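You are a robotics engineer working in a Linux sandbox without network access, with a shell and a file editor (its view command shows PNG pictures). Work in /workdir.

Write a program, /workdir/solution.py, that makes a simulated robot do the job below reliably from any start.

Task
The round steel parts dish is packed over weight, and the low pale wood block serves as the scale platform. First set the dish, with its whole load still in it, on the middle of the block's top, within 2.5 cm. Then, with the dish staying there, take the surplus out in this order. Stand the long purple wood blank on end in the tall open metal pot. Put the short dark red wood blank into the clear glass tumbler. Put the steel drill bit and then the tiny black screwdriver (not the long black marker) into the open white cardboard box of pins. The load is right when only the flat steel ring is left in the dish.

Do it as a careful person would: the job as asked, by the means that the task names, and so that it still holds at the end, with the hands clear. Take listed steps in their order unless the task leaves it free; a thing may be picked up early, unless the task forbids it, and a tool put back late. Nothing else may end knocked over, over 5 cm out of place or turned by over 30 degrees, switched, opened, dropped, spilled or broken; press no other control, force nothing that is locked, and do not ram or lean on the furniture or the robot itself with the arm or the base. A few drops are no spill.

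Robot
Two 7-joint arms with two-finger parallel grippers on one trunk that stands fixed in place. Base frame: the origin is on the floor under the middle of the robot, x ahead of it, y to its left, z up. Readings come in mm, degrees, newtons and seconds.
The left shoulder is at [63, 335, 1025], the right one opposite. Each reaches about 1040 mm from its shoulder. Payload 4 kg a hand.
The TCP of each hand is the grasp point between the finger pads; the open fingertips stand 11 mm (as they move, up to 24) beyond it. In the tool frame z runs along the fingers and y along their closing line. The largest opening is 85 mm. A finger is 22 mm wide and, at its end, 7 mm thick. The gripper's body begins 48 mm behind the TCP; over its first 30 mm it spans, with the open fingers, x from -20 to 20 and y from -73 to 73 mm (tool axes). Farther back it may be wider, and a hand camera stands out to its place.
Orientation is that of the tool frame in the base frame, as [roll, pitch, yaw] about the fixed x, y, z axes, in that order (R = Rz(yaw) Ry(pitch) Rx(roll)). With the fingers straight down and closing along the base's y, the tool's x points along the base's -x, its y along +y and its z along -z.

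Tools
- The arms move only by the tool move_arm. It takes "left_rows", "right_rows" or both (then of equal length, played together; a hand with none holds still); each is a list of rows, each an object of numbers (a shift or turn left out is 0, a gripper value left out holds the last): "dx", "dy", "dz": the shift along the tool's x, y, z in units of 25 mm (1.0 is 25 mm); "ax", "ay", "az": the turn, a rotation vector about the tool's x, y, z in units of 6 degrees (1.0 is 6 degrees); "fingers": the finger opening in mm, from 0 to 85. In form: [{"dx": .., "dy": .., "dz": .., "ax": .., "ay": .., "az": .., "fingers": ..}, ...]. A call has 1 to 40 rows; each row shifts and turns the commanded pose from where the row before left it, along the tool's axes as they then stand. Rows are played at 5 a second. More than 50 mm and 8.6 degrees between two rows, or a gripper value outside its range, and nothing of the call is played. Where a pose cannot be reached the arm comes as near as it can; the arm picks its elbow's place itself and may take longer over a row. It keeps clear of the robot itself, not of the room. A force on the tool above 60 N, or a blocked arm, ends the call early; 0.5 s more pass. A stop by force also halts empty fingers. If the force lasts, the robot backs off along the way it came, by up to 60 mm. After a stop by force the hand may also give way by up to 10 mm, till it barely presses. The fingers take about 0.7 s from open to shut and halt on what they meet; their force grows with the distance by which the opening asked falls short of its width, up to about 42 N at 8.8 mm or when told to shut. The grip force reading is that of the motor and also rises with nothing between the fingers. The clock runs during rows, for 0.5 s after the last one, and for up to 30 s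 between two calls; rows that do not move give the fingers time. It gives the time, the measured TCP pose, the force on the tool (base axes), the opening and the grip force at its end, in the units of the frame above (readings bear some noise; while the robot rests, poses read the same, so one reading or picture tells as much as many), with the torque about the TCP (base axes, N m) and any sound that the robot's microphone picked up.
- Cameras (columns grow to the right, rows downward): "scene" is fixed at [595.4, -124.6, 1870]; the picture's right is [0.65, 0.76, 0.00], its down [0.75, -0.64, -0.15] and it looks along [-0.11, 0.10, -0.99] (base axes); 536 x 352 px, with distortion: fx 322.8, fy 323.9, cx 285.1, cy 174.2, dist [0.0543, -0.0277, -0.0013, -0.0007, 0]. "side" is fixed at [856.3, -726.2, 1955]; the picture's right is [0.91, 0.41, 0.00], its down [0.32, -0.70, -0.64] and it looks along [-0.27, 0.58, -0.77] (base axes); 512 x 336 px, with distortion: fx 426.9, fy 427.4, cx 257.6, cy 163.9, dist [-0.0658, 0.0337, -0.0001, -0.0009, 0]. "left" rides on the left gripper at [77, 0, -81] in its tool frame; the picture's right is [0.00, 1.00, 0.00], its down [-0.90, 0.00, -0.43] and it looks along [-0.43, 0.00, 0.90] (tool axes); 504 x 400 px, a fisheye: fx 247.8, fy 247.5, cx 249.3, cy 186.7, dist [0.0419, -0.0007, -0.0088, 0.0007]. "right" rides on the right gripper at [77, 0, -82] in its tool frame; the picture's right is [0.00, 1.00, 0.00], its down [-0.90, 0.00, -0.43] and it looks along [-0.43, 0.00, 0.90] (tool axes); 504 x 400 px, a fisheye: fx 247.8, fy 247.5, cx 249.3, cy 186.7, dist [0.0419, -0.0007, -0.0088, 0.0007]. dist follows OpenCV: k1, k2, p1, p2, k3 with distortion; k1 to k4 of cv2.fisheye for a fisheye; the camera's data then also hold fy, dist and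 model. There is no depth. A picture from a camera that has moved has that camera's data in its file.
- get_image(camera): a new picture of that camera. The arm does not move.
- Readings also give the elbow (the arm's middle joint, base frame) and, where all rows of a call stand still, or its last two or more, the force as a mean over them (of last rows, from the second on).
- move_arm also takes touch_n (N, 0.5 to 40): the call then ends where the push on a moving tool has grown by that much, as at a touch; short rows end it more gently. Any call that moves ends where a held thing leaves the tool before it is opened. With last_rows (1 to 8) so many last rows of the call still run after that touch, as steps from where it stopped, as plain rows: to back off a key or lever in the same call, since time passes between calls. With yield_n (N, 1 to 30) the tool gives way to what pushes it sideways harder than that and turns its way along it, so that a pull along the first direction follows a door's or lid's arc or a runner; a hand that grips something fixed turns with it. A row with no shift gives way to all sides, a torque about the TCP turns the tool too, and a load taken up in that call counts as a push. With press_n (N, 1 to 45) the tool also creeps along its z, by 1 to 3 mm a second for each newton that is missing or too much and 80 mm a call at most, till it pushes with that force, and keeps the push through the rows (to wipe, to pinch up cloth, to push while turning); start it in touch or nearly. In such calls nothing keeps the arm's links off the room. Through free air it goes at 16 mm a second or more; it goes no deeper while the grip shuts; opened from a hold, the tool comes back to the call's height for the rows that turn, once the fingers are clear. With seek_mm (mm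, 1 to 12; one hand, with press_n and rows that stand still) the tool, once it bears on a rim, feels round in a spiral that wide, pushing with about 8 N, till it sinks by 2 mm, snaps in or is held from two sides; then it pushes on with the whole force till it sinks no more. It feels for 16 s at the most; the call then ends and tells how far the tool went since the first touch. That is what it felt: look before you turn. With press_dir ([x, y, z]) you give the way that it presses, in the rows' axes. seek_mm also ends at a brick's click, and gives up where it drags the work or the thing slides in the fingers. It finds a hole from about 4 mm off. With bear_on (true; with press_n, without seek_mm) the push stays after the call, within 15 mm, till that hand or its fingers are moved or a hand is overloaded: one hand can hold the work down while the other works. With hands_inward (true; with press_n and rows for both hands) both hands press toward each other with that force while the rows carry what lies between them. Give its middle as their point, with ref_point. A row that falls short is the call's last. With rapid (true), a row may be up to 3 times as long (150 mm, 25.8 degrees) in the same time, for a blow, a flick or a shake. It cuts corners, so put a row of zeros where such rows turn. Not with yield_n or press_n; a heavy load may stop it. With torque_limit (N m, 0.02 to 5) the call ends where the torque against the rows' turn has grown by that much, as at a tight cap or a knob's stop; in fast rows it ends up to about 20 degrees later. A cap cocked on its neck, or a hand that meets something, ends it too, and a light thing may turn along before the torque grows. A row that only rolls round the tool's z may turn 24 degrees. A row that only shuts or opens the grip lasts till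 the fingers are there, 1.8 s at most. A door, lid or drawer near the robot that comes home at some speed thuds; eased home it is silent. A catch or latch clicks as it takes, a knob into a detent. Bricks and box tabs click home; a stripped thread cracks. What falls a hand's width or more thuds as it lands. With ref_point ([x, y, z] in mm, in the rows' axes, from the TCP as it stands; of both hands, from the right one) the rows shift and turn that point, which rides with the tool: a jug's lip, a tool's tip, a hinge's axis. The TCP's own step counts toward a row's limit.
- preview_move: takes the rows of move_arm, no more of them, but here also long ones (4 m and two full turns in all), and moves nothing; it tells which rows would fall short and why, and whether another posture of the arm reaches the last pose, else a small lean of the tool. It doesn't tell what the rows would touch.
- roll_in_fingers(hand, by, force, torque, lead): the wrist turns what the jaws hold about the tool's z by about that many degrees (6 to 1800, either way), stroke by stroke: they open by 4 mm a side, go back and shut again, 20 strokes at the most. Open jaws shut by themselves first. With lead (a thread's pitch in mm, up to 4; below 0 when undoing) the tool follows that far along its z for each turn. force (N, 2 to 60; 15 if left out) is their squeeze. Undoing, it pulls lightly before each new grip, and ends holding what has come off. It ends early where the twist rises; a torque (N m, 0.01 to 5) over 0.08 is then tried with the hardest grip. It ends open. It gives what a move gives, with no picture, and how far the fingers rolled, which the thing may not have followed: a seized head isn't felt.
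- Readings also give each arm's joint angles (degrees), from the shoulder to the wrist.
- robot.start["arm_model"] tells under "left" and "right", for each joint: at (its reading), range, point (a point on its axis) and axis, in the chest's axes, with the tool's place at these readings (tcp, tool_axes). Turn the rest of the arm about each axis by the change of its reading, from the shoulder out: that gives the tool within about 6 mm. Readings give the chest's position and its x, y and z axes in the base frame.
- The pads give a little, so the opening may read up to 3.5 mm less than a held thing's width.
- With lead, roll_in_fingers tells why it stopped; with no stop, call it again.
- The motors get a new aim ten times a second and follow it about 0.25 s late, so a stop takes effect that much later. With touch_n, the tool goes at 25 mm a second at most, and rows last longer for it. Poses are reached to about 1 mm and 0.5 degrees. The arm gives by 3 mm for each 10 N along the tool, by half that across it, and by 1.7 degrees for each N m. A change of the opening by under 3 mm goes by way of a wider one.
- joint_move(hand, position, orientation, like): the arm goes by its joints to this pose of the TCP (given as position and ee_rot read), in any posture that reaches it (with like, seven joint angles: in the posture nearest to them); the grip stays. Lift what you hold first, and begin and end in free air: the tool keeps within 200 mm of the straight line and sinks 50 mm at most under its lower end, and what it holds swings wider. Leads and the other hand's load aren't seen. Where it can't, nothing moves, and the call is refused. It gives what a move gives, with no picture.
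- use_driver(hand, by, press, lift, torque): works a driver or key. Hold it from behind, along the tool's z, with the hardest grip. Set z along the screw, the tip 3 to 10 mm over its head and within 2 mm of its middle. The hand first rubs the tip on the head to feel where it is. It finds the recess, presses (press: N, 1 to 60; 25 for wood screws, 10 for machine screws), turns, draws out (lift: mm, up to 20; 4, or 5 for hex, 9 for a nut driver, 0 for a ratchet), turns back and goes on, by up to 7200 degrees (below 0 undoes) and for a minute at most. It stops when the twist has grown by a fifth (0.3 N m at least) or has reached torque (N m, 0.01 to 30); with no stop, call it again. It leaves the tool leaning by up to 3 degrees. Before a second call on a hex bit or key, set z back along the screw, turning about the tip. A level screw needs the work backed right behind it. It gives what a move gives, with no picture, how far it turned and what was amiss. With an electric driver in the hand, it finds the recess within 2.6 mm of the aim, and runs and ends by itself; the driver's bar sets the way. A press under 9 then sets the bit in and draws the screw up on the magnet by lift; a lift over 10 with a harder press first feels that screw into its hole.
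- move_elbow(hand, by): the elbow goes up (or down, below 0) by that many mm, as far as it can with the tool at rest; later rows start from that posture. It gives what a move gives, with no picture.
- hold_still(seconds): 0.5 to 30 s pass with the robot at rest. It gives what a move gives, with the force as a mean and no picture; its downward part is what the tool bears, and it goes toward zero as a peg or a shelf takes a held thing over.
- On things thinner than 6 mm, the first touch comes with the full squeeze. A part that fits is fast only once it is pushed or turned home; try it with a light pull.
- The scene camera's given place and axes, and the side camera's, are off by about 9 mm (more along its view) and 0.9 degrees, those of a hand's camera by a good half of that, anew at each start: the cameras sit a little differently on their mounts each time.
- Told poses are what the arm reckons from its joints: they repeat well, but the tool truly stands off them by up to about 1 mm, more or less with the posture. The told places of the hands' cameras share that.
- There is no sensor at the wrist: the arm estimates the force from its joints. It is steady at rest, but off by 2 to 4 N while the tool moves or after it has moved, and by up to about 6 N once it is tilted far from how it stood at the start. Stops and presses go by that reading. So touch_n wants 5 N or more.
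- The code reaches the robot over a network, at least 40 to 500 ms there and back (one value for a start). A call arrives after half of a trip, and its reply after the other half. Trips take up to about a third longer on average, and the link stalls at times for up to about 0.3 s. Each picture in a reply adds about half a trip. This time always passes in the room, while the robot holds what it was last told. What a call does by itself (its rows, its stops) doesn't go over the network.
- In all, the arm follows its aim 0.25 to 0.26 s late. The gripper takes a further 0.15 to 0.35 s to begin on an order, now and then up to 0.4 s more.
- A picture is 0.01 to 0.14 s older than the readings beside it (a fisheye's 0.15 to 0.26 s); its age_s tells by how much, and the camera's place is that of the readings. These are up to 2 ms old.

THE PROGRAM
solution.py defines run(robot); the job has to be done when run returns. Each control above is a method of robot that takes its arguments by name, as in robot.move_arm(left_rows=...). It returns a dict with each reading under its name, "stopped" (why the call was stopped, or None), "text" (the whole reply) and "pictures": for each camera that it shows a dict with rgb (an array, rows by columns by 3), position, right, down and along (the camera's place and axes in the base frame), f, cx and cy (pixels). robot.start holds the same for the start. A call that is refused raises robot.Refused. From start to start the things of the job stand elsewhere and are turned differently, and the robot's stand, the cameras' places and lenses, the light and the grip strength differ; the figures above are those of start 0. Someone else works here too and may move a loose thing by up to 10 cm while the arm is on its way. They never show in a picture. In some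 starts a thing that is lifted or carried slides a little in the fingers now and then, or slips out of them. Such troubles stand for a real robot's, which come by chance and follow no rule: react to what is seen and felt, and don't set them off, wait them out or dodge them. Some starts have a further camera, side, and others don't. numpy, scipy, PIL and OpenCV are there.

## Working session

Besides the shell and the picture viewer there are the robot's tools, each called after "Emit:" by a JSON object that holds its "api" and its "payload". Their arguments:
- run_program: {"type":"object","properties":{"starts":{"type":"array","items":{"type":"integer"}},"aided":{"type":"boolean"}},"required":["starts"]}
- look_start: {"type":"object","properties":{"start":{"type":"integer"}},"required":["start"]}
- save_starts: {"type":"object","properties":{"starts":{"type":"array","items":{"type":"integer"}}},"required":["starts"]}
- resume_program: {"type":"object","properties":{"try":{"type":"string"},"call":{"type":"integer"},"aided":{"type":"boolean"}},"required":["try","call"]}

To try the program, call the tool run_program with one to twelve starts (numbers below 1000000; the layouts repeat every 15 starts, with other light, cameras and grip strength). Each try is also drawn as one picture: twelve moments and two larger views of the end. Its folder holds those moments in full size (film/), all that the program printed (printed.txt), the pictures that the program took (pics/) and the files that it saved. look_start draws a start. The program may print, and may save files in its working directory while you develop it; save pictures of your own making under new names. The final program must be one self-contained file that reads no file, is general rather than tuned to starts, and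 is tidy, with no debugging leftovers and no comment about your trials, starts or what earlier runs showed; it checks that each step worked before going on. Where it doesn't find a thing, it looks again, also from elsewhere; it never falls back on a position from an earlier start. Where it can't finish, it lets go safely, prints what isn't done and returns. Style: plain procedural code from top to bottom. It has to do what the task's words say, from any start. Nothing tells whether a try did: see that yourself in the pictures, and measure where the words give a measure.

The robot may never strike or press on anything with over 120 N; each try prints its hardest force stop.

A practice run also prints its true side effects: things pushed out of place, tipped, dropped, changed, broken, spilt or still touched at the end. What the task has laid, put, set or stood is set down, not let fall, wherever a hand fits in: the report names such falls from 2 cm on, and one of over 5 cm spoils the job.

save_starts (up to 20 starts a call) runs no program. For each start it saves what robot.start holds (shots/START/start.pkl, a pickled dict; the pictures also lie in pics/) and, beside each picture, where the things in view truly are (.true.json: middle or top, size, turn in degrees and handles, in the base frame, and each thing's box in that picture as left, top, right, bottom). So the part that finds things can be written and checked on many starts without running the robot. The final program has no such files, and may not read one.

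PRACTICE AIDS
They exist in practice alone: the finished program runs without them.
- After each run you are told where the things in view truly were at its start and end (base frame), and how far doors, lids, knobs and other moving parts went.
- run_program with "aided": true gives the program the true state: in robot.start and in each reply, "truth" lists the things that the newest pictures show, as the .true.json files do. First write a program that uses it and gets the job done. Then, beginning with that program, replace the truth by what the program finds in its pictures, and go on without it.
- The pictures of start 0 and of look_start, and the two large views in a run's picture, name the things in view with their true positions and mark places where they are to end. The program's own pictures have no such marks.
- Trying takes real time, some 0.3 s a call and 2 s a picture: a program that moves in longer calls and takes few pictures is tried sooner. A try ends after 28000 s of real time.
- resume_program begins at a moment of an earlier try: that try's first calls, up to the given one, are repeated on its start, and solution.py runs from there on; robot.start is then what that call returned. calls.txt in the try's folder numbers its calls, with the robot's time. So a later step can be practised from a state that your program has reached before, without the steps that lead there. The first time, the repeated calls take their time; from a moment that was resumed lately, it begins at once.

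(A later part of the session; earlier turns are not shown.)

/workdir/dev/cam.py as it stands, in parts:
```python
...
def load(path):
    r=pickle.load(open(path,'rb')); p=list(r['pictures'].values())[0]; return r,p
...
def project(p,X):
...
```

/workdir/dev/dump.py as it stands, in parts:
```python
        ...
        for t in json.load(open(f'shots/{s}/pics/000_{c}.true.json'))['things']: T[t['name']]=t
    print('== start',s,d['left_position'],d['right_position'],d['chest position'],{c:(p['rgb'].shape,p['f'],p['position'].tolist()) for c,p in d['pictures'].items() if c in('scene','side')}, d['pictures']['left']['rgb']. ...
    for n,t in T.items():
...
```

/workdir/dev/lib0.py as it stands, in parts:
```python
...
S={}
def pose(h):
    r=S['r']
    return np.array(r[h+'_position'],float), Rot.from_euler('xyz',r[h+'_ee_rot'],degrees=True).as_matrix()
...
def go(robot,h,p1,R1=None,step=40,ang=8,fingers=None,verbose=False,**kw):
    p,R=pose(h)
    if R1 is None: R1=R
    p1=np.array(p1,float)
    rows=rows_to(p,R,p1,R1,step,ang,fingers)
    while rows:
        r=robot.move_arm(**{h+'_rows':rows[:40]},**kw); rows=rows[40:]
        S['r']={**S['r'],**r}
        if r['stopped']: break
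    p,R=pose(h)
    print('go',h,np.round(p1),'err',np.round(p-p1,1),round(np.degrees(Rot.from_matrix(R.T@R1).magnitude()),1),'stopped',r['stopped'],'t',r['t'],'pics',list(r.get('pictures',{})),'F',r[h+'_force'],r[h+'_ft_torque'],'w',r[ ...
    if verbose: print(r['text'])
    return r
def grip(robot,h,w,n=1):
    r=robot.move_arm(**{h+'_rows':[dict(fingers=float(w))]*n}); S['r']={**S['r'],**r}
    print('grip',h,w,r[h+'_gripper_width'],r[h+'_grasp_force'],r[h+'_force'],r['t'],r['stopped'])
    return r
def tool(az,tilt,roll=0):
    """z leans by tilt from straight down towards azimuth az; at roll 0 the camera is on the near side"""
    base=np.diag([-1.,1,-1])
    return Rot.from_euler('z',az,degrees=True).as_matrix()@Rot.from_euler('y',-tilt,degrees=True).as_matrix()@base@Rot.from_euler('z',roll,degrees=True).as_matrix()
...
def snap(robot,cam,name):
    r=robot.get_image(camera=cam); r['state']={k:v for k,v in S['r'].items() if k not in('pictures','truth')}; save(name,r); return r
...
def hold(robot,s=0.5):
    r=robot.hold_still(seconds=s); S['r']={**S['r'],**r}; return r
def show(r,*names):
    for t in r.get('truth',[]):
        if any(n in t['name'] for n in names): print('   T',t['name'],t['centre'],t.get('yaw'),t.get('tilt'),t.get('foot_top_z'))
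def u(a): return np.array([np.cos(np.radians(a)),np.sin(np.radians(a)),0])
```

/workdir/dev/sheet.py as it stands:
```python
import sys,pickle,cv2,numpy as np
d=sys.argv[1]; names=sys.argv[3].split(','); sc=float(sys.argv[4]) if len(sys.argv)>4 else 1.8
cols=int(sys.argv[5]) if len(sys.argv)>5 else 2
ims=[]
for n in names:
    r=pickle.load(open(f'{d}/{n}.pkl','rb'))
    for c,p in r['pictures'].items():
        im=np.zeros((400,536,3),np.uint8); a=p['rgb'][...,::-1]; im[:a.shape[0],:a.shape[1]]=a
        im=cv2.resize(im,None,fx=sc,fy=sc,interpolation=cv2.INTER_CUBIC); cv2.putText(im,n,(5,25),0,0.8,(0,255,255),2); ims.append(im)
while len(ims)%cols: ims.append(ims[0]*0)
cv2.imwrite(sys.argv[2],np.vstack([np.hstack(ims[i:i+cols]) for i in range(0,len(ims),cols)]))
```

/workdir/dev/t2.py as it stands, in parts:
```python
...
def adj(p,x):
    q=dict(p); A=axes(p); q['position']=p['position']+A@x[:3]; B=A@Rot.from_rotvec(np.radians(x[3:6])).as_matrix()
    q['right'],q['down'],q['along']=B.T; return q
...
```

View /workdir/viz/a.png

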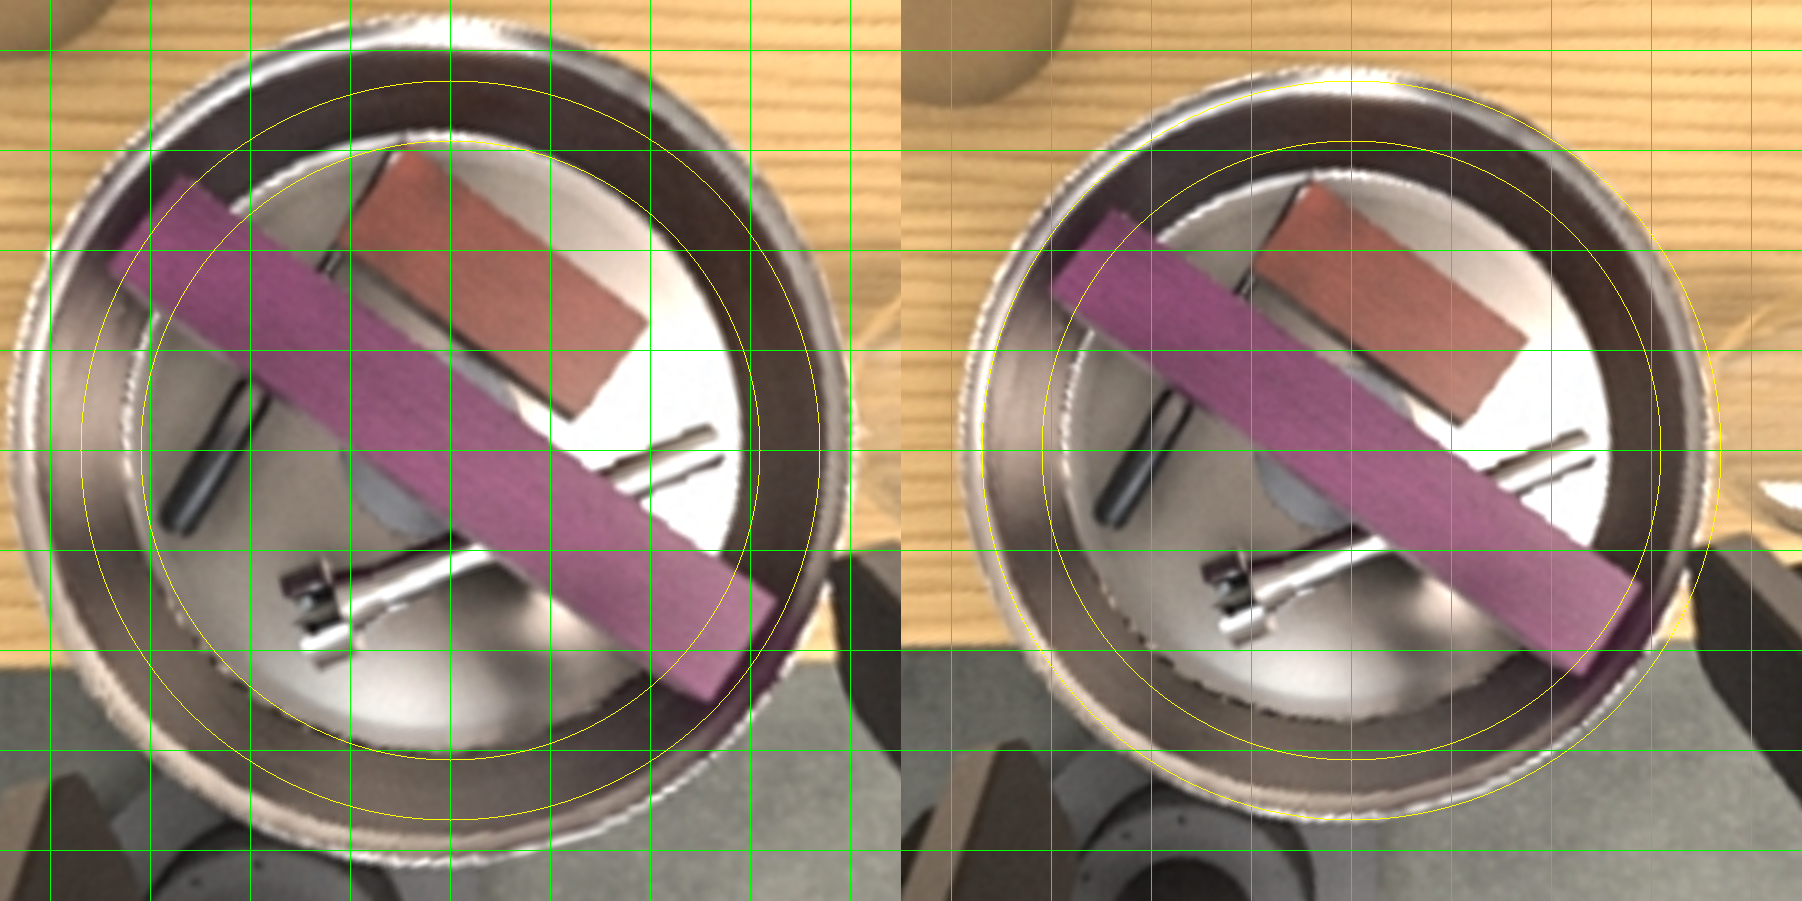

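```bash
cd /workdir; python3 - <<'E'
s=open('dev/lib0.py').read()
s=s.replace("""    print('go',h,np.round(p1),'err',np.round(p-p1,1),round(np.degrees(Rot.from_matrix(R.T@R1).magnitude()),1),'stopped',r['stopped'],'t',r['t'],'pics',list(r.get('pictures',{})),'F',r[h+'_force'],r[h+'_ft_torque'],'w',r[h+'_gripper_width'],r[h+'_grasp_force'],r[h+'_joint angles'])""",
"""    print('go',np.round(p1),'err',np.round(p-p1,1),round(np.degrees(Rot.from_matrix(R.T@R1).magnitude()),1),(r['stopped'] or '')[:70],'t',r['t'],'F',r[h+'_force'],'w',r[h+'_gripper_width'],np.round(r[h+'_joint angles']))""")
open('dev/lib0.py','w').write(s)
E
cat dev/lib0.py > solution.py; cat >> solution.py <<'E'
Z=np.array([0,0,1.])
def run(robot):
    S['r']=robot.start
    h='right'
    R=tool(54,39,180); pt=np.array([529,-185,986.])-u(54)*48; g=pt-R[:,2]*16
    go(robot,h,g-R[:,2]*50,R,fingers=36); snap(robot,h,'a')
    go(robot,h,g,R,step=10,touch_n=8); grip(robot,h,0); r=hold(robot); show(r,'purple','dish')
    go(robot,h,g+Z*40,R,step=10); go(robot,h,g+Z*140,R); r=snap(robot,h,'b'); show(r,'purple','dish')
    R=tool(25,45,180); pt=np.array([666,-72,1015.5]); g=pt-R[:,2]*16
    go(robot,h,g+Z*120,R); hold(robot); r=snap(robot,h,'c'); show(r,'purple')
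    go(robot,h,g+Z*12,R,step=20); r=go(robot,h,g-Z*8,R,step=3,touch_n=6); show(r,'purple')
    grip(robot,h,32); r=hold(robot); show(r,'purple')
    p,R=pose(h); r=go(robot,h,p-R[:,2]*50,R,step=10); show(r,'purple')
    R=tool(54,45,180); pt=np.array([558,-196,973.5])-u(54)*18; g=pt-R[:,2]*18
    go(robot,h,g-R[:,2]*60+Z*30,R,fingers=30); r=snap(robot,h,'d');
    go(robot,h,g-R[:,2]*40,R); go(robot,h,g,R,step=10,touch_n=8); grip(robot,h,0); r=hold(robot); show(r,'red','dish','bit','driver')
    go(robot,h,g+Z*30,R,step=10); go(robot,h,g+Z*100,R)
    R=tool(0,15,180); pt=np.array([533,-325,960]); g=pt-R[:,2]*18
    go(robot,h,g+Z*100,R); hold(robot); r=snap(robot,h,'e'); show(r,'red')
    r=go(robot,h,g+Z*20,R,step=20); r=go(robot,h,g-Z*10,R,step=3,touch_n=5); show(r,'red','tumbler')
    grip(robot,h,27); r=hold(robot,1); show(r,'red','tumbler')
    p,R=pose(h); r=go(robot,h,p+Z*80,R,step=15); show(r,'red','tumbler')
    go(robot,h,[490,-190,1060],tool(15,25,180)); hold(robot); r=snap(robot,h,'f')
    R=tool(-67,0,180); g=np.array([511,-199,961+24.5])+u(-67)*-3
    go(robot,h,g+Z*50,R,fingers=20); go(robot,h,g,R,step=10,touch_n=8); grip(robot,h,0); r=hold(robot); show(r,'bit','dish','plate')
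    r=go(robot,h,g+Z*60,R,step=10); show(r,'bit','dish','plate')
    R=tool(78,0,180); g=np.array([508,47,940.])
    go(robot,h,g+Z*100,R); hold(robot); r=snap(robot,h,'g'); show(r,'bit')
    go(robot,h,g+Z*35,R); r=go(robot,h,g-Z*10,R,step=3,touch_n=5); show(r,'bit','box')
    grip(robot,h,18); r=hold(robot,1); show(r,'bit','box')
    go(robot,h,g+Z*110,R,step=20); hold(robot); r=snap(robot,h,'h');
    R=tool(-32,0,180); g=np.array([549,-155,960.3+24.5])-u(-32)*14
    go(robot,h,g+Z*60,R,fingers=20); hold(robot); r=snap(robot,h,'i'); go(robot,h,g,R,step=10,touch_n=8); grip(robot,h,0); r=hold(robot); show(r,'driver','dish','plate')
    r=go(robot,h,g+Z*60,R,step=10); show(r,'driver','dish','plate')
    R=tool(78,0,180); g=np.array([508,47,940.])+u(-12)*10
    go(robot,h,g+Z*100,R); hold(robot); r=snap(robot,h,'j'); show(r,'driver')
    go(robot,h,g+Z*35,R); r=go(robot,h,g-Z*10,R,step=3,touch_n=5); show(r,'driver','box')
    grip(robot,h,18); r=hold(robot,1); show(r,'driver','box','bit')
    go(robot,h,g+Z*110,R,step=20); hold(robot); r=snap(robot,h,'k');
    go(robot,h,[520,100,1050],tool(0,0,180),fingers=22); hold(robot)
    go(robot,'left',[520,260,1030],tool(-90,75,180)); hold(robot); snap(robot,'left','l')
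    go(robot,h,[520,100,1050],tool(90,0,180)); hold(robot); snap(robot,'left','m')
E
```

```text
(no output)
```

Emit:
{"api": "resume_program", "payload": {"try": "004_start0", "call": 33, "aided": true}}

```text
start 0: the program ran to its end; ended at 167 s after 75 calls; force stops 0; side effects: none; picture: runs/005_start0/film.png
truly, at the start (base frame, mm): steel parts dish middle [662.0, 170.0, 921.0], turned -90.0 degrees; low wood block middle [526.0, -184.0, 922.0], turned 122.0 degrees; purple wood blank middle [662.0, 169.0, 936.0], turned -90.0 degrees; tin pot middle [666.0, -72.0, 950.0], turned 108.0 degrees; red hardwood blank middle [692.0, 177.0, 924.0], turned -91.0 degrees; tumbler middle [538.0, -325.0, 946.0], turned 100.0 degrees; 20 mm Forstner bit middle [656.0, 148.0, 922.0], turned -109.0 degrees; box of panel pins middle [508.0, 47.0, 926.0], turned -102.0 degrees; mini screwdriver middle [662.0, 207.0, 918.0], turned -87.0 degrees
truly, at the end (base frame, mm): steel parts dish middle [529.0, -185.0, 966.0], turned -125.0 degrees; low wood block middle [526.0, -184.0, 922.0], turned 122.0 degrees; purple wood blank middle [760.0, 56.0, 910.0], turned 86.0 degrees; tin pot middle [666.0, -72.0, 950.0], turned 108.0 degrees; red hardwood blank middle [543.0, -324.0, 922.0], turned -180.0 degrees; tumbler middle [542.0, -325.0, 946.0], turned 102.0 degrees; 20 mm Forstner bit middle [516.0, 53.0, 911.0], turned -6.0 degrees; box of panel pins middle [511.0, 46.0, 926.0], turned -102.0 degrees; mini screwdriver middle [534.0, 51.0, 908.0], turned 177.0 degrees; wax tin lid middle [632.0, 400.0, 931.0], turned -90.0 degrees; wax tin middle [632.0, 400.0, 916.0], turned -90.0 degrees; opener plate middle [528.0, -184.0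, 960.0], turned -125.0 degrees; cotton rag middle [645.0, 608.0, 901.0], its own corners [[532.0, 697.0, 901.0], [554.0, 501.0, 901.0], [751.0, 522.0, 901.0], [730.0, 718.0, 901.0]], 100% lying open
truly, parts that move: right finish cupboard door turns from 0 (shut) to 108 (open) degrees: 0 at the start, 0 to 0 on the way, 0 at the end; top tool unit drawer slides from 0 (shut) to 475 (open) mm: 0 at the start, 0 to 0 on the way, 0 at the end
952.0]
grip right 18 18.0 0.1 [0.0, -1.0, -2.2] 125.8 None
   T 20 mm Forstner bit [510.0, 54.0, 911.0] -1.0 94 [895.0, 927.0]
   T box of panel pins [508.0, 47.0, 926.0] -102.0 0 [900.0, 952.0]
go [ 508.   47. 1050.] err [-0.9  0.6 -0.9] 0.5  t 129.0 F [0.6, -0.6, -0.9] w 18.0 [ 29.  43. -30.  46.  20.  94.  28.]
go [ 537. -148. 1045.] err [ 0.8 -0.  -0.3] 0.2  t 133.7 F [0.8, 0.3, -0.7] w 20.0 [ 18.  28.  -6.  69.   2.  82. -55.]
go [ 537. -148.  985.] err [-0.2  0.3  0.1] 0.2  t 138.0 F [0.0, -0.5, 0.3] w 20.0 [ 17.  30.  -7.  77.   4.  72. -56.]
grip right 0 9.2 42.4 [-0.4, -0.9, 0.0] 139.4 None
   T steel parts dish [529.0, -185.0, 966.0] -125.0 0 [945.0, 987.0]
   T mini screwdriver [549.0, -155.0, 964.0] -123.0 90 [958.0, 969.0]
   T opener plate [528.0, -184.0, 960.0] -125.0 0 [959.0, 961.0]
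go [ 537. -148. 1045.] err [ 0.3  0.3 -0.3] 0.3  t 142.4 F [-0.5, 0.1, -2.1] w 9.2 [ 17.  29.  -7.  69.   3.  83. -55.]
   T steel parts dish [529.0, -185.0, 966.0] -125.0 0 [945.0, 987.0]
   T mini screwdriver [550.0, -155.0, 1023.0] -122.0 90 [1018.0, 1028.0]
   T opener plate [528.0, -184.0, 960.0] -125.0 0 [959.0, 961.0]
go [ 518.   45. 1040.] err [0.  0.7 0.1] 0.1  t 145.9 F [0.1, -1.3, -1.5] w 9.2 [ 29.  44. -28.  46.  20.  93.  29.]
   T mini screwdriver [521.0, 59.0, 1018.0] -12.0 90 [1013.0, 1024.0]
go [518.  45. 975.] err [ 0.1 -1.1  0.4] 0.2  t 148.2 F [0.0, -1.1, 0.6] w 9.2 [ 26.  45. -30.  57.  21.  82.  26.]
go [518.  45. 930.] err [ 0.1  1.  24.9] 0.3 stopped in row 10 (right hand): the force on the tool changed by as mu t 150.8 F [-0.6, -1.6, 0.4] w 9.2 [ 26.  46. -30.  60.  21.  79.  26.]
   T box of panel pins [508.0, 47.0, 926.0] -102.0 0 [900.0, 952.0]
   T mini screwdriver [521.0, 58.0, 941.0] -16.0 66 [918.0, 964.0]
grip right 18 17.6 0.2 [-2.3, -1.1, -1.0] 152.0 None
   T 20 mm Forstner bit [515.0, 53.0, 911.0] -6.0 94 [894.0, 928.0]
   T box of panel pins [510.0, 47.0, 926.0] -102.0 0 [900.0, 952.0]
   T mini screwdriver [533.0, 51.0, 908.0] 176.0 90 [901.0, 914.0]
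go [ 518.   45. 1050.] err [ 0.1  0.6 -0.4] 0.1  t 155.3 F [0.3, 0.8, -0.4] w 18.0 [ 29.  44. -30.  44.  20.  95.  29.]
go [ 520.  100. 1050.] err [-1.1  0.6  0. ] 0.2  t 159.2 F [0.4, -1.1, -0.7] w 22.0 [ 40.  50. -14.  28.  11. 102. -46.]
go [ 520.  260. 1030.] err [0.  0.6 0. ] 0.2  t 161.7 F [-0.9, -0.3, -1.7] w 85.1 [-61.  68. -74.  89. -12.  66. 100.]
go [ 520.  100. 1050.] err [ 0.2 -0.6  0.2] 0.2  t 166.0 F [-0.5, 0.2, -1.9] w 22.0 [ 38.  52. -25.  28.  20. 103.  41.]
```

```bash
cd /workdir; d=$(ls -d runs/* | tail -1); head -n -30 $d/printed.txt | cut -c1-200; python3 dev/sheet.py $d viz/a.png a,b,c,d,e,f,g,h,i,j,k 1.2 3
```

```text
go [ 476. -257. 1037.] err [-0.4  0.4 -0.3] 0.2  t 56.9 F [-0.3, 1.1, -2.1] w 36.1 [-33.   7. -19. 115. -44.  52.  95.]
go [ 495. -232.  998.] err [-0.5  0.6 -0.1] 0.3  t 59.7 F [0.2, 0.1, -0.3] w 36.1 [-28.  12. -21. 117. -47.  42.  96.]
grip right 0 21.1 41.8 [0.2, 0.4, -1.0] 61.1 None
   T steel parts dish [529.0, -185.0, 966.0] -125.0 0 [945.0, 987.0]
   T purple wood blank [528.0, -185.0, 982.0] -125.0 89 [969.0, 996.0]
go [ 495. -232. 1038.] err [-0.1 -0.6 -0.3] 0.1  t 63.6 F [0.5, -0.1, -3.5] w 21.1 [-28.   9. -20. 113. -44.  48.  90.]
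go [ 495. -232. 1138.] err [0.  0.6 0.3] 0.1  t 64.8 F [0.2, 0.7, -2.6] w 21.1 [-28.   3. -18.  99. -38.  64.  76.]
   T steel parts dish [529.0, -185.0, 966.0] -125.0 0 [945.0, 987.0]
   T purple wood blank [528.0, -184.0, 1122.0] -125.0 89 [1108.0, 1136.0]
go [ 656.  -77. 1147.] err [ 0.3 -0.2 -0.8] 0.2  t 67.6 F [-1.0, 0.9, -0.8] w 21.1 [27. 17.  8. 85. -9. 34. 10.]
   T purple wood blank [709.0, -52.0, 1136.0] -154.0 90 [1121.0, 1151.0]
go [ 656.  -77. 1039.] err [ 0.4  0.4 -0.2] 0.2  t 71.5 F [0.3, 1.7, -1.0] w 21.1 [ 24.  22.   3.  98. -13.  16.  14.]
go [ 656.  -77. 1019.] err [0.8 0.6 3.1] 0.9  t 73.5 F [-0.1, 0.6, 4.3] w 20.9 [ 24.  23.   2. 101. -13.  11.  15.]
   T purple wood blank [710.0, -51.0, 1013.0] -155.0 90 [996.0, 1029.0]
grip right 32 31.9 0.0 [-0.2, 1.2, -0.5] 74.7 None
   T purple wood blank [760.0, 56.0, 910.0] 86.0 180 [900.0, 921.0]
go [ 624.  -91. 1054.] err [-0.5  0.2 -0.5] 0.0  t 77.6 F [0.6, 0.6, -1.3] w 31.9 [ 26.  16.   4. 104. -12.  15.  13.]
   T purple wood blank [760.0, 56.0, 910.0] 86.0 180 [900.0, 921.0]
go [ 515. -255. 1059.] err [ 1.  -0.4  1.5] 0.2  t 80.0 F [0.2, 1.4, -0.3] w 29.7 [-45.  13. -33. 110. -47.  51.  96.]
go [ 523. -244. 1015.] err [-1.2  0.  -1.4] 0.4  t 81.2 F [0.6, 0.0, -0.7] w 29.7 [-43.  18. -34. 114. -50.  42. 101.]
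go [ 540. -221.  986.] err [1.1 0.1 0.5] 0.4  t 83.4 F [-0.6, 0.3, -0.9] w 29.7 [-39.  23. -37. 115. -51.  33. 101.]
grip right 0 22.4 42.0 [-0.3, 0.3, -0.6] 84.8 None
   T steel parts dish [529.0, -185.0, 966.0] -125.0 0 [945.0, 987.0]
   T red hardwood blank [559.0, -196.0, 969.0] -126.0 0 [959.0, 980.0]
   T 20 mm Forstner bit [511.0, -200.0, 967.0] -143.0 94 [952.0, 982.0]
   T mini screwdriver [549.0, -155.0, 964.0] -121.0 90 [958.0, 969.0]
go [ 540. -221. 1016.] err [-0.5 -0.3  0.2] 0.3  t 87.2 F [-0.2, 0.5, -1.3] w 22.4 [-39.  19. -35. 112. -48.  38.  96.]
go [ 540. -221. 1086.] err [ 1.1  0.1 -0.2] 0.3  t 88.2 F [0.6, -0.2, -3.0] w 22.4 [-38.  13. -33. 104. -43.  50.  86.]
go [ 528. -325. 1077.] err [0.7 0.  0.7] 0.5  t 90.4 F [0.5, 1.0, -0.6] w 22.4 [-1. 11. -2. 90.  1. 64. -2.]
   T red hardwood blank [546.0, -325.0, 1048.0] -179.0 30 [1024.0, 1071.0]
go [ 528. -325.  997.] err [-0.8  0.3 -0.5] 0.2  t 93.3 F [-1.5, 1.5, 1.6] w 22.4 [ -2.  14.  -3. 101.   1.  49.  -1.]
go [ 528. -325.  967.] err [-0.3 -0.3 13.2] 0.2 stopped in row 8 (right hand): the force on the tool changed by as muc t 95.6 F [0.7, 0.0, 0.9] w 22.4 [ -2.  16.  -3. 103.   1.  46.  -1.]
   T red hardwood blank [546.0, -325.0, 950.0] -179.0 30 [927.0, 974.0]
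   T tumbler [543.0, -326.0, 946.0] 99.0 0 [900.0, 992.0]
grip right 27 27.3 0.1 [1.3, -0.1, 1.8] 97.6 None
   T red hardwood blank [543.0, -325.0, 923.0] 180.0 0 [912.0, 933.0]
   T tumbler [542.0, -325.0, 946.0] 101.0 0 [900.0, 992.0]
go [ 528. -325. 1060.] err [-0.5  0.  -0.3] 0.0  t 101.0 F [0.2, -0.1, -2.1] w 27.3 [-2. 11. -2. 93.  1. 60. -1.]
   T red hardwood blank [543.0, -324.0, 922.0] -180.0 0 [912.0, 933.0]
   T tumbler [542.0, -325.0, 946.0] 102.0 0 [900.0, 992.0]
go [ 490. -190. 1060.] err [ 1.2 -0.1 -0.2] 0.4  t 103.2 F [0.9, 0.6, 0.3] w 27.3 [  9.   4. -11. 105.   4.  46.  -6.]
go [ 510. -196. 1036.] err [ 0.2 -0.7 -0.1] 0.3  t 107.4 F [-1.7, 1.6, -0.2] w 20.5 [ 17.  23.   1.  80.  -0.  77. -83.]
go [ 510. -196.  986.] err [-0.6  0.4 -0.2] 0.3  t 110.2 F [0.6, 0.3, -0.5] w 20.5 [ 17.  25.   1.  86.  -1.  69. -83.]
grip right 0 9.7 42.4 [0.6, 0.1, -0.6] 111.4 None
   T steel parts dish [529.0, -185.0, 966.0] -125.0 0 [945.0, 987.0]
   T 20 mm Forstner bit [511.0, -200.0, 967.0] -144.0 94 [951.0, 982.0]
   T opener plate [528.0, -184.0, 960.0] -125.0 0 [959.0, 961.0]
go [ 510. -196. 1046.] err [-0.   0.1  0.5] 0.3  t 114.8 F [-0.7, -0.8, -3.1] w 9.2 [ 17.  22.   1.  79.  -0.  79. -83.]
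   T steel parts dish [529.0, -185.0, 966.0] -125.0 0 [945.0, 987.0]
   T 20 mm Forstner bit [511.0, -200.0, 1027.0] -146.0 93 [1012.0, 1042.0]
   T opener plate [528.0, -184.0, 960.0] -125.0 0 [959.0, 961.0]
go [ 508.   47. 1040.] err [ 0.1 -0.2 -0.6] 0.4  t 119.3 F [1.0, -1.2, -1.9] w 9.2 [ 28.  44. -31.  48.  20.  93.  27.]
   T 20 mm Forstner bit [509.0, 51.0, 1021.0] 0.0 94 [1006.0, 1036.0]
go [508.  47. 975.] err [-0.5  0.8  1.3] 0.6  t 121.6 F [-2.1, 1.0, 3.4] w 9.2 [ 27.  44. -30.  59.  21.  81.  25.]
go [508.  47. 930.] err [-0.2  0.4 32.3] 0.5 stopped in row 8 (right hand): the force on the tool changed by as muc t 123.8 F [-0.5, -1.2, -2.2] w 9.2 [ 26.  44. -30.  61.  21.  79.  25.]
```

View /workdir/viz/a.png

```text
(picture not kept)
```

```bash
cd /workdir; cat > dev/t5.py <<'E'
import sys,time; sys.path.insert(0,'dev')
from cam import *
from t2 import adj
ims=[]
for n in 'lm':
    r,p=load(f'runs/005_start0/{n}.pkl'); p=adj(p,np.array([-6.8,-1,-.5,0,0,0]))
    st=r['state']; R=Rot.from_euler('xyz',st['right_ee_rot'],degrees=True).as_matrix(); t=np.array(st['right_position'])
    a=np.arange(-120,120,0.3); b=np.arange(-180,40,0.3); A,B=np.meshgrid(a,b)
    ax=0 if abs(R[0,0])>.5 else 1
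    uv=project(p,t+A[...,None]*R[:,ax]+B[...,None]*R[:,2]).astype(np.float32)
    o=cv2.remap(p['rgb'],uv[...,0],uv[...,1],cv2.INTER_CUBIC)[...,::-1]; o=(255*(o/255)**.5).astype(np.uint8).copy()
    for k in range(-120,120,20): cv2.line(o,(int((k+120)/.3),0),(int((k+120)/.3),800),(0,255,0) if k else (0,0,255),1)
    for k in range(-180,40,20): cv2.line(o,(0,int((k+180)/.3)),(800,int((k+180)/.3)),(0,255,0) if k else (0,0,255),1)
    print(n,ax,R.T@(p['position']-t))
    ims.append(o)
cv2.imwrite('viz/a.png',np.hstack(ims))
E
python3 dev/t5.py
```

```text
l 0 [   8.34158252 -218.35976073  -76.52642842]
m 1 [218.70092749   4.97092515 -77.852063  ]
```

View /workdir/viz/a.png

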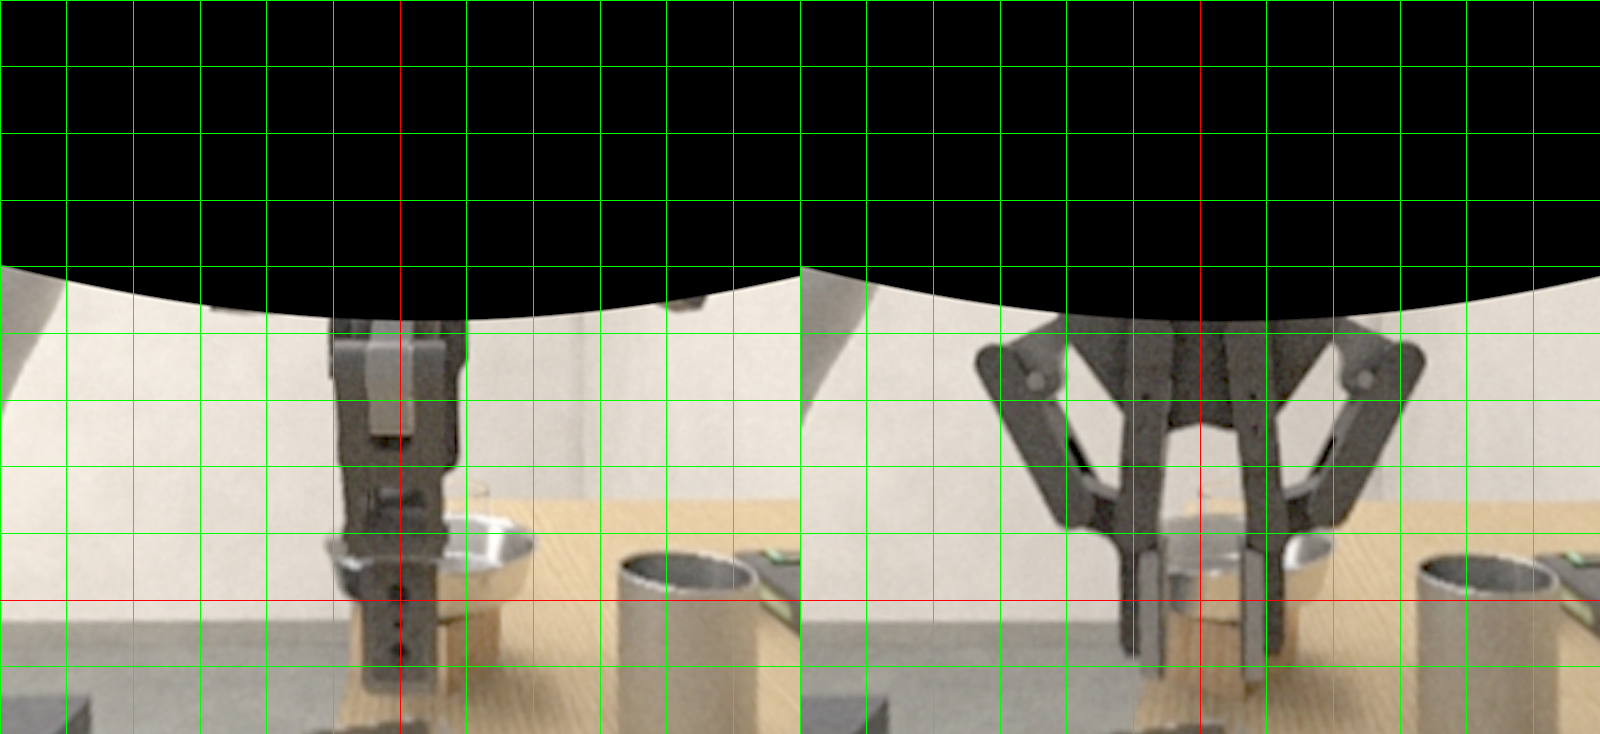

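```bash
cd /workdir; mkdir -p src; cat > src/a_head.py <<'E'
"""Sets the loaded parts dish on the wood block, then sorts its surplus into pot, tumbler and pin box.

Lengths are in mm and angles in degrees, in the robot's base frame. A pose is a 4 x 4 matrix, and most
helpers take whole stacks of poses. The dict `cell` holds the robot, its readings and what has been seen.
"""
import cv2
import numpy as np
from scipy.spatial.transform import Rotation

HANDS = ("right", "left")
UP = np.array([0.0, 0.0, 1.0])
E
cat > src/b_geom.py <<'E'


# ---------------------------------------------------------------- geometry

def unit(v):
    return v / (np.linalg.norm(v, axis=-1, keepdims=True) + 1e-9)


def dot(a, b):
    return np.sum(a * b, axis=-1)


def vec(x=0.0, y=0.0, z=0.0):
    return np.stack(np.broadcast_arrays(x, y, z), -1).astype(float)


def grid(*values):
    """Every combination of the values, one flat array for each."""
    return [g.ravel() for g in np.meshgrid(*values, indexing="ij")]


def shift(v):
    pose = np.tile(np.eye(4), np.shape(v)[:-1] + (1, 1))
    pose[..., :3, 3] = v
    return pose


def spin(rotation_vector):
    v = np.asarray(rotation_vector, float)
    pose = shift(v * 0)
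    pose[..., :3, :3] = Rotation.from_rotvec(v.reshape(-1, 3), degrees=True).as_matrix().reshape(v.shape + (3,))
    return pose


def place_of(pose):
    return pose[..., :3, 3]


def heading(v):
    return np.degrees(np.arctan2(v[..., 1], v[..., 0]))


def apply(pose, points):
    return points @ np.swapaxes(pose[..., :3, :3], -1, -2) + pose[..., None, :3, 3]


def turn_between(a, b):
    return Rotation.from_matrix(a[:3, :3].T @ b[:3, :3]).as_rotvec(degrees=True)


def pointing(azimuth, tilt, roll=0.0):
    """Tool leaning by tilt from straight down towards azimuth; at roll 0 its camera is on the upper side."""
    return spin(vec(z=azimuth)) @ spin(vec(y=-np.asarray(tilt))) @ spin(vec(x=180)) @ spin(vec(z=roll))


def line(a, b, step, turn=8.0):
    """Evenly spaced poses after a, up to b."""
    rotation, way = turn_between(a, b), place_of(b) - place_of(a)
    count = max(1, int(np.ceil(max(np.linalg.norm(way) / step, np.linalg.norm(rotation) / turn))))
    part = np.arange(1, count + 1)[:, None] / count
    return shift(way * part) @ a @ spin(rotation * part)


# ---------------------------------------------------------------- reach

def angle_about(a, b, axis):
    return np.degrees(np.arctan2(dot(np.cross(a, b), axis), dot(a, b)))


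def posture(cell, hand, poses):
    """Easiest elbow-up joint angles for each pose, and their strain (infinite when out of reach)."""
    model = cell["arms"][hand]
    points = np.array(model["point"] + [model["tcp"]]) + cell["now"]["chest position"]
    upper, fore, tool = np.linalg.norm(np.diff(points[1::2], axis=0), axis=1)
    side = 1.0 if hand == "left" else -1.0
    along, across = poses[..., None, :3, 2], poses[..., None, :3, 1]
    reach = place_of(poses)[..., None, :] - tool * along - points[1]
    span = np.linalg.norm(reach, axis=-1, keepdims=True)
    swivel = np.tile([-40.0, -20.0, 0.0, 20.0, 40.0], 2)
    branch = np.repeat([1.0, -1.0], 5)
    level = unit(np.cross(UP, reach))
    hinge = level * np.cos(np.radians(swivel))[:, None] + np.cross(unit(reach), level) * np.sin(np.radians(swivel))[:, None]
    cosine = np.clip((upper ** 2 + span ** 2 - fore ** 2) / (2 * upper * span), -1, 1)
    arm = unit(reach) * cosine + np.cross(unit(reach), hinge) * np.sqrt(1 - cosine ** 2)
    forearm = unit(reach - upper * arm)
    wrist = unit(np.cross(forearm, along)) * branch[:, None]
    ahead = np.where(dot(arm, reach * [1, 1, 0]) < 0, -1.0, 1.0)[..., None]
    shoulder = unit(np.cross(UP, arm)) * ahead
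    joints = np.stack([side * angle_about(vec(y=1), shoulder, -UP), angle_about(UP, arm, shoulder),
                       side * angle_about(shoulder, hinge, arm), angle_about(arm, forearm, hinge),
                       side * angle_about(hinge, wrist, forearm), angle_about(forearm, along, wrist),
                       side * angle_about(-wrist, across, along)], -1)
    limits = np.array(model["range"])
    spare = np.minimum(joints - limits[:, 0], limits[:, 1] - joints) - [0, 0, 0, 10, 0, 0, 0] * (joints < 60)
    spare = spare[..., 3:] / [1.0, 2.0, 0.7, 2.0]
    strain = np.sum(np.clip(1 - spare / 35, 0, None) ** 2, -1) * 4 + (swivel / 45) ** 2 + (joints[..., 4] / 130) ** 2
    strain += np.clip(1 - np.abs(joints[..., 5]) / 20, 0, None) + (branch < 0) * 0.5
    elbow_out = side * (points[1][1] + upper * arm[..., 1])
    strain[(spare.min(-1) < 6) | (elbow_out > 560)] = np.inf
    best = strain.argmin(-1)[..., None]
    return np.take_along_axis(joints, best[..., None], -2)[..., 0, :], np.take_along_axis(strain, best, -1)[..., 0]
E
cat > dev/t6.py <<'E'
import pickle
exec(open('src/a_head.py').read()+open('src/b_geom.py').read())
np.set_printoptions(suppress=True,precision=1,linewidth=200)
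d=pickle.load(open('shots/0/start.pkl','rb'))
cell=dict(arms=d['arm_model'],now=d)
import glob
for f in sorted(glob.glob('runs/005_start0/*.pkl'))[:8]+sorted(glob.glob('runs/003_start0/*.pkl'))[:6]:
    st=pickle.load(open(f,'rb'))['state']; h='right' if '005' in f else 'left'
    T=np.eye(4); T[:3,:3]=Rotation.from_euler('xyz',st[h+'_ee_rot'],degrees=True).as_matrix(); T[:3,3]=st[h+'_position']
    q,s=posture(cell,h,T); print(np.array(st[h+'_joint angles']),q,round(float(s),2))
print(pointing(0,25))
E
python3 dev/t6.py
```

```text
[-32.6   7.2 -18.7 114.9 -44.5  51.6  94.7] [-14.8   5.7  -0.  116.  -47.   53.   96.4] 0.25
[-28.    3.1 -18.4  99.1 -37.8  64.   76.5] [ -9.7   2.    0.  100.1 -38.8  64.2  76.8] 0.09
[27.4 16.6  7.7 85.  -9.2 34.   9.8] [22.7 16.6 -0.  84.9 -3.  33.7  4.3] 0.0
[-45.   12.6 -32.6 109.9 -46.8  50.9  96.1] [-16.9   9.5   0.  111.3 -53.9  56.1 101.4] 0.18
[-1.3 11.2 -2.6 90.   1.1 63.9 -1.4] [ 1.6 10.7  0.  90.5  0.7 63.9 -1.8] 0.0
[  9.    4.1 -10.7 105.3   3.8  46.1  -6.4] [ 20.1   3.6  -0.  105.7   3.   46.1  -6.5] 0.0
[ 28.2  43.4 -30.8  48.   20.3  92.9  27.4] [40.4 40.5  0.  48.5 -0.3 91.2 37.6] 0.0
[ 29.1  43.3 -29.7  46.2  19.8  94.5  27.5] [40.7 40.6 -0.  46.7  0.  93.  37. ] 0.0
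[ 26.1  15.6   5.6  81.5   6.2  64.4 -22.5] [ 22.9  15.6  -0.   81.6   8.5  64.7 -25.1] 0.0
[ 23.7  26.9   6.6  87.5   7.   42.3 -23. ] [ 20.2  26.8   0.   87.6  12.4  42.8 -27.9] 0.01
[ 23.   29.2   6.2  87.5   6.8  39.6 -22.3] [ 19.7  29.1   0.   87.6  12.4  40.1 -27.3] 0.01
[-18.9  50.1 -39.9  58.7   0.   73.8  82.1] [ -1.9  44.1  -0.   60.5 -30.6  77.9  99.2] 0.06
[-53.6  36.2 -56.8 106.7 -28.3  26.2  83.3] [-44.9  28.3 -41.4 108.8 -49.4  32.4 100.4] 0.34
[-68.1  73.8 -82.6 133.4 -19.7 -22.7  95.3] [-20.3  33.6  -0.  135.9  63.7 -65.1  -9.9] 2.92
[[ 0.9 -0.   0.4  0. ]
 [ 0.  -1.  -0.   0. ]
 [ 0.4  0.  -0.9  0. ]
 [ 0.   0.   0.   1. ]]
```

```bash
cd /workdir; cat > src/c_move.py <<'E'


# ---------------------------------------------------------------- moving

def act(cell, control, **arguments):
    reply = getattr(cell["robot"], control)(**arguments)
    cell["now"].update(reply)
    return reply


def tool(cell, hand):
    pose = shift(np.array(cell["now"][hand + "_position"], float))
    pose[:3, :3] = Rotation.from_euler("xyz", cell["now"][hand + "_ee_rot"], degrees=True).as_matrix()
    return pose


def opening(cell, hand):
    return cell["now"][hand + "_gripper_width"]


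def rows_for(start, poses):
    rows = []
    for pose in poses:
        values = np.r_[(place_of(pose) - place_of(start)) @ start[:3, :3] / 25, turn_between(start, pose) / 6]
        rows.append(dict(zip(("dx", "dy", "dz", "ax", "ay", "az"), values.tolist())))
        start = pose
    return rows


def follow(cell, hand, poses, fingers=None, touch=None):
    """Moves through the poses; gives the reason if the move was cut short."""
    options = {} if touch is None else {"touch_n": touch}
    for first in range(0, len(poses), 40):
        rows = rows_for(poses[first - 1] if first else tool(cell, hand), poses[first:first + 40])
        if fingers is not None:
            rows[0]["fingers"] = float(fingers)
        stopped = act(cell, "move_arm", **{hand + "_rows": rows}, **options)["stopped"]
        if stopped:
            return stopped
    return None


def reachable(cell, hand, poses):
    picked = poses[::-1][::len(poses) // 40 + 1][::-1]
    try:
        reply = cell["robot"].preview_move(**{hand + "_rows": rows_for(tool(cell, hand), picked)})
    except cell["robot"].Refused:
        return False
    return "fall short" not in reply["text"]


def swing(cell, hand, goal):
    """Goes to the goal by the joints, into the easiest posture."""
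    act(cell, "joint_move", hand=hand, position=place_of(goal).tolist(), like=posture(cell, hand, goal)[0].tolist(),
        orientation=Rotation.from_matrix(goal[:3, :3]).as_euler("xyz", degrees=True).tolist())


def unwind_wrists(cell):
    """Rolls both tools half round, so that their cameras are on the far side."""
    rows = {}
    for hand in HANDS:
        sign = 1.0 if hand == "left" else -1.0
        rows[hand + "_rows"] = [{"az": -sign * cell["now"][hand + "_joint angles"][6] / 48, "fingers": 85.0}] * 8
    act(cell, "move_arm", **rows)
E
cat > dev/collect.py <<'E'

import pickle, time
CAM = shift(vec(76.7, 0, -81.7)) @ spin(vec(y=-25.46)) @ spin(vec(z=90))
def cam_pose(pos, az, lean):
    T = pointing(az, lean + 25.46) @ CAM
    T[..., :3, 3] = pos
    return T @ np.linalg.inv(CAM)
def travel(cell, hand, goal, fingers=None):
    path = line(tool(cell, hand), goal, 45)
    t=cell['now']['t']
    if reachable(cell, hand, path): s = follow(cell, hand, np.concatenate([path,path[-1:],path[-1:]]), fingers); how='line'
    else: swing(cell, hand, goal); s=None; how='swing'
    print(hand, how, s, place_of(goal).round(), round(cell['now']['t']-t,1), np.round(cell['now'][hand+'_joint angles']), posture(cell,hand,goal)[0].round())
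    watch(cell, cell['now'])
def watch(cell, r):
    for t in r.get('truth', []):
        if 'centre' not in t: continue
        old = cell['truth'].get(t['name'])
        if old and np.linalg.norm(np.subtract(old['centre'], t['centre'])) > 3: print('MOVED', t['name'], old['centre'], old.get('yaw'), t['centre'], t.get('yaw'), 't', cell['now']['t'])
        cell['truth'][t['name']] = t
def snap(cell, cam, name):
    r = cell['robot'].get_image(camera=cam); watch(cell, r)
    pickle.dump(dict(pictures=r['pictures'], truth=dict(cell['truth']), state={k: v for k, v in cell['now'].items() if k not in ('pictures', 'truth')}), open(name + '.pkl', 'wb'))
def view(cell, hand, target, dist):
    sh = np.array([63, 335 if hand == 'left' else -335, 0])
    az, ang = grid(heading(target - sh) + np.array([-30, 0, 30]), np.arange(0, 50, 8))
    pos = target - dist * pointing(az, ang)[:, :3, 2]
    T = cam_pose(pos, az, ang - 8)
    return T[np.argmin(posture(cell, hand, T)[1] + ang / 15)]
def run(robot):
    cell = dict(robot=robot, now=dict(robot.start), arms=robot.start['arm_model'], truth={})
    watch(cell, robot.start)
    unwind_wrists(cell); print(cell['now']['t'])
    for hand, y, az in (('left', 190, -10), ('right', -250, 10)):
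        travel(cell, hand, cam_pose(vec(450, y, 1310), 0, 5)); snap(cell, hand, hand + '1')
        travel(cell, hand, cam_pose(vec(700, y * 0.6, 1310), az * 1.5, 12)); snap(cell, hand, hand + '2')
        if hand == 'left': travel(cell, hand, shift(vec(340, 400, 1200)) @ pointing(0, 10))
    for n, h in (('steel parts dish', 42), ('tin pot', 100), ('box of panel pins', 52), ('low wood block', 45), ('tumbler', 92)):
        c = vec(*cell['truth'][n]['centre'][:2], 900 + h)
        travel(cell, 'right', view(cell, 'right', c, 1190 - c[2] + 20)); snap(cell, 'right', n.split()[-1])
    snap(cell, 'scene', 'scene')
    print('done')
E
cat src/a_head.py src/b_geom.py src/c_move.py dev/collect.py > solution.py; python3 -c "
exec(open('solution.py').read()); print(CAM.round(3))"
```

```text
[[  0.     -0.903  -0.43   76.7  ]
 [  1.      0.      0.      0.   ]
 [  0.     -0.43    0.903 -81.7  ]
 [  0.      0.      0.      1.   ]]
```

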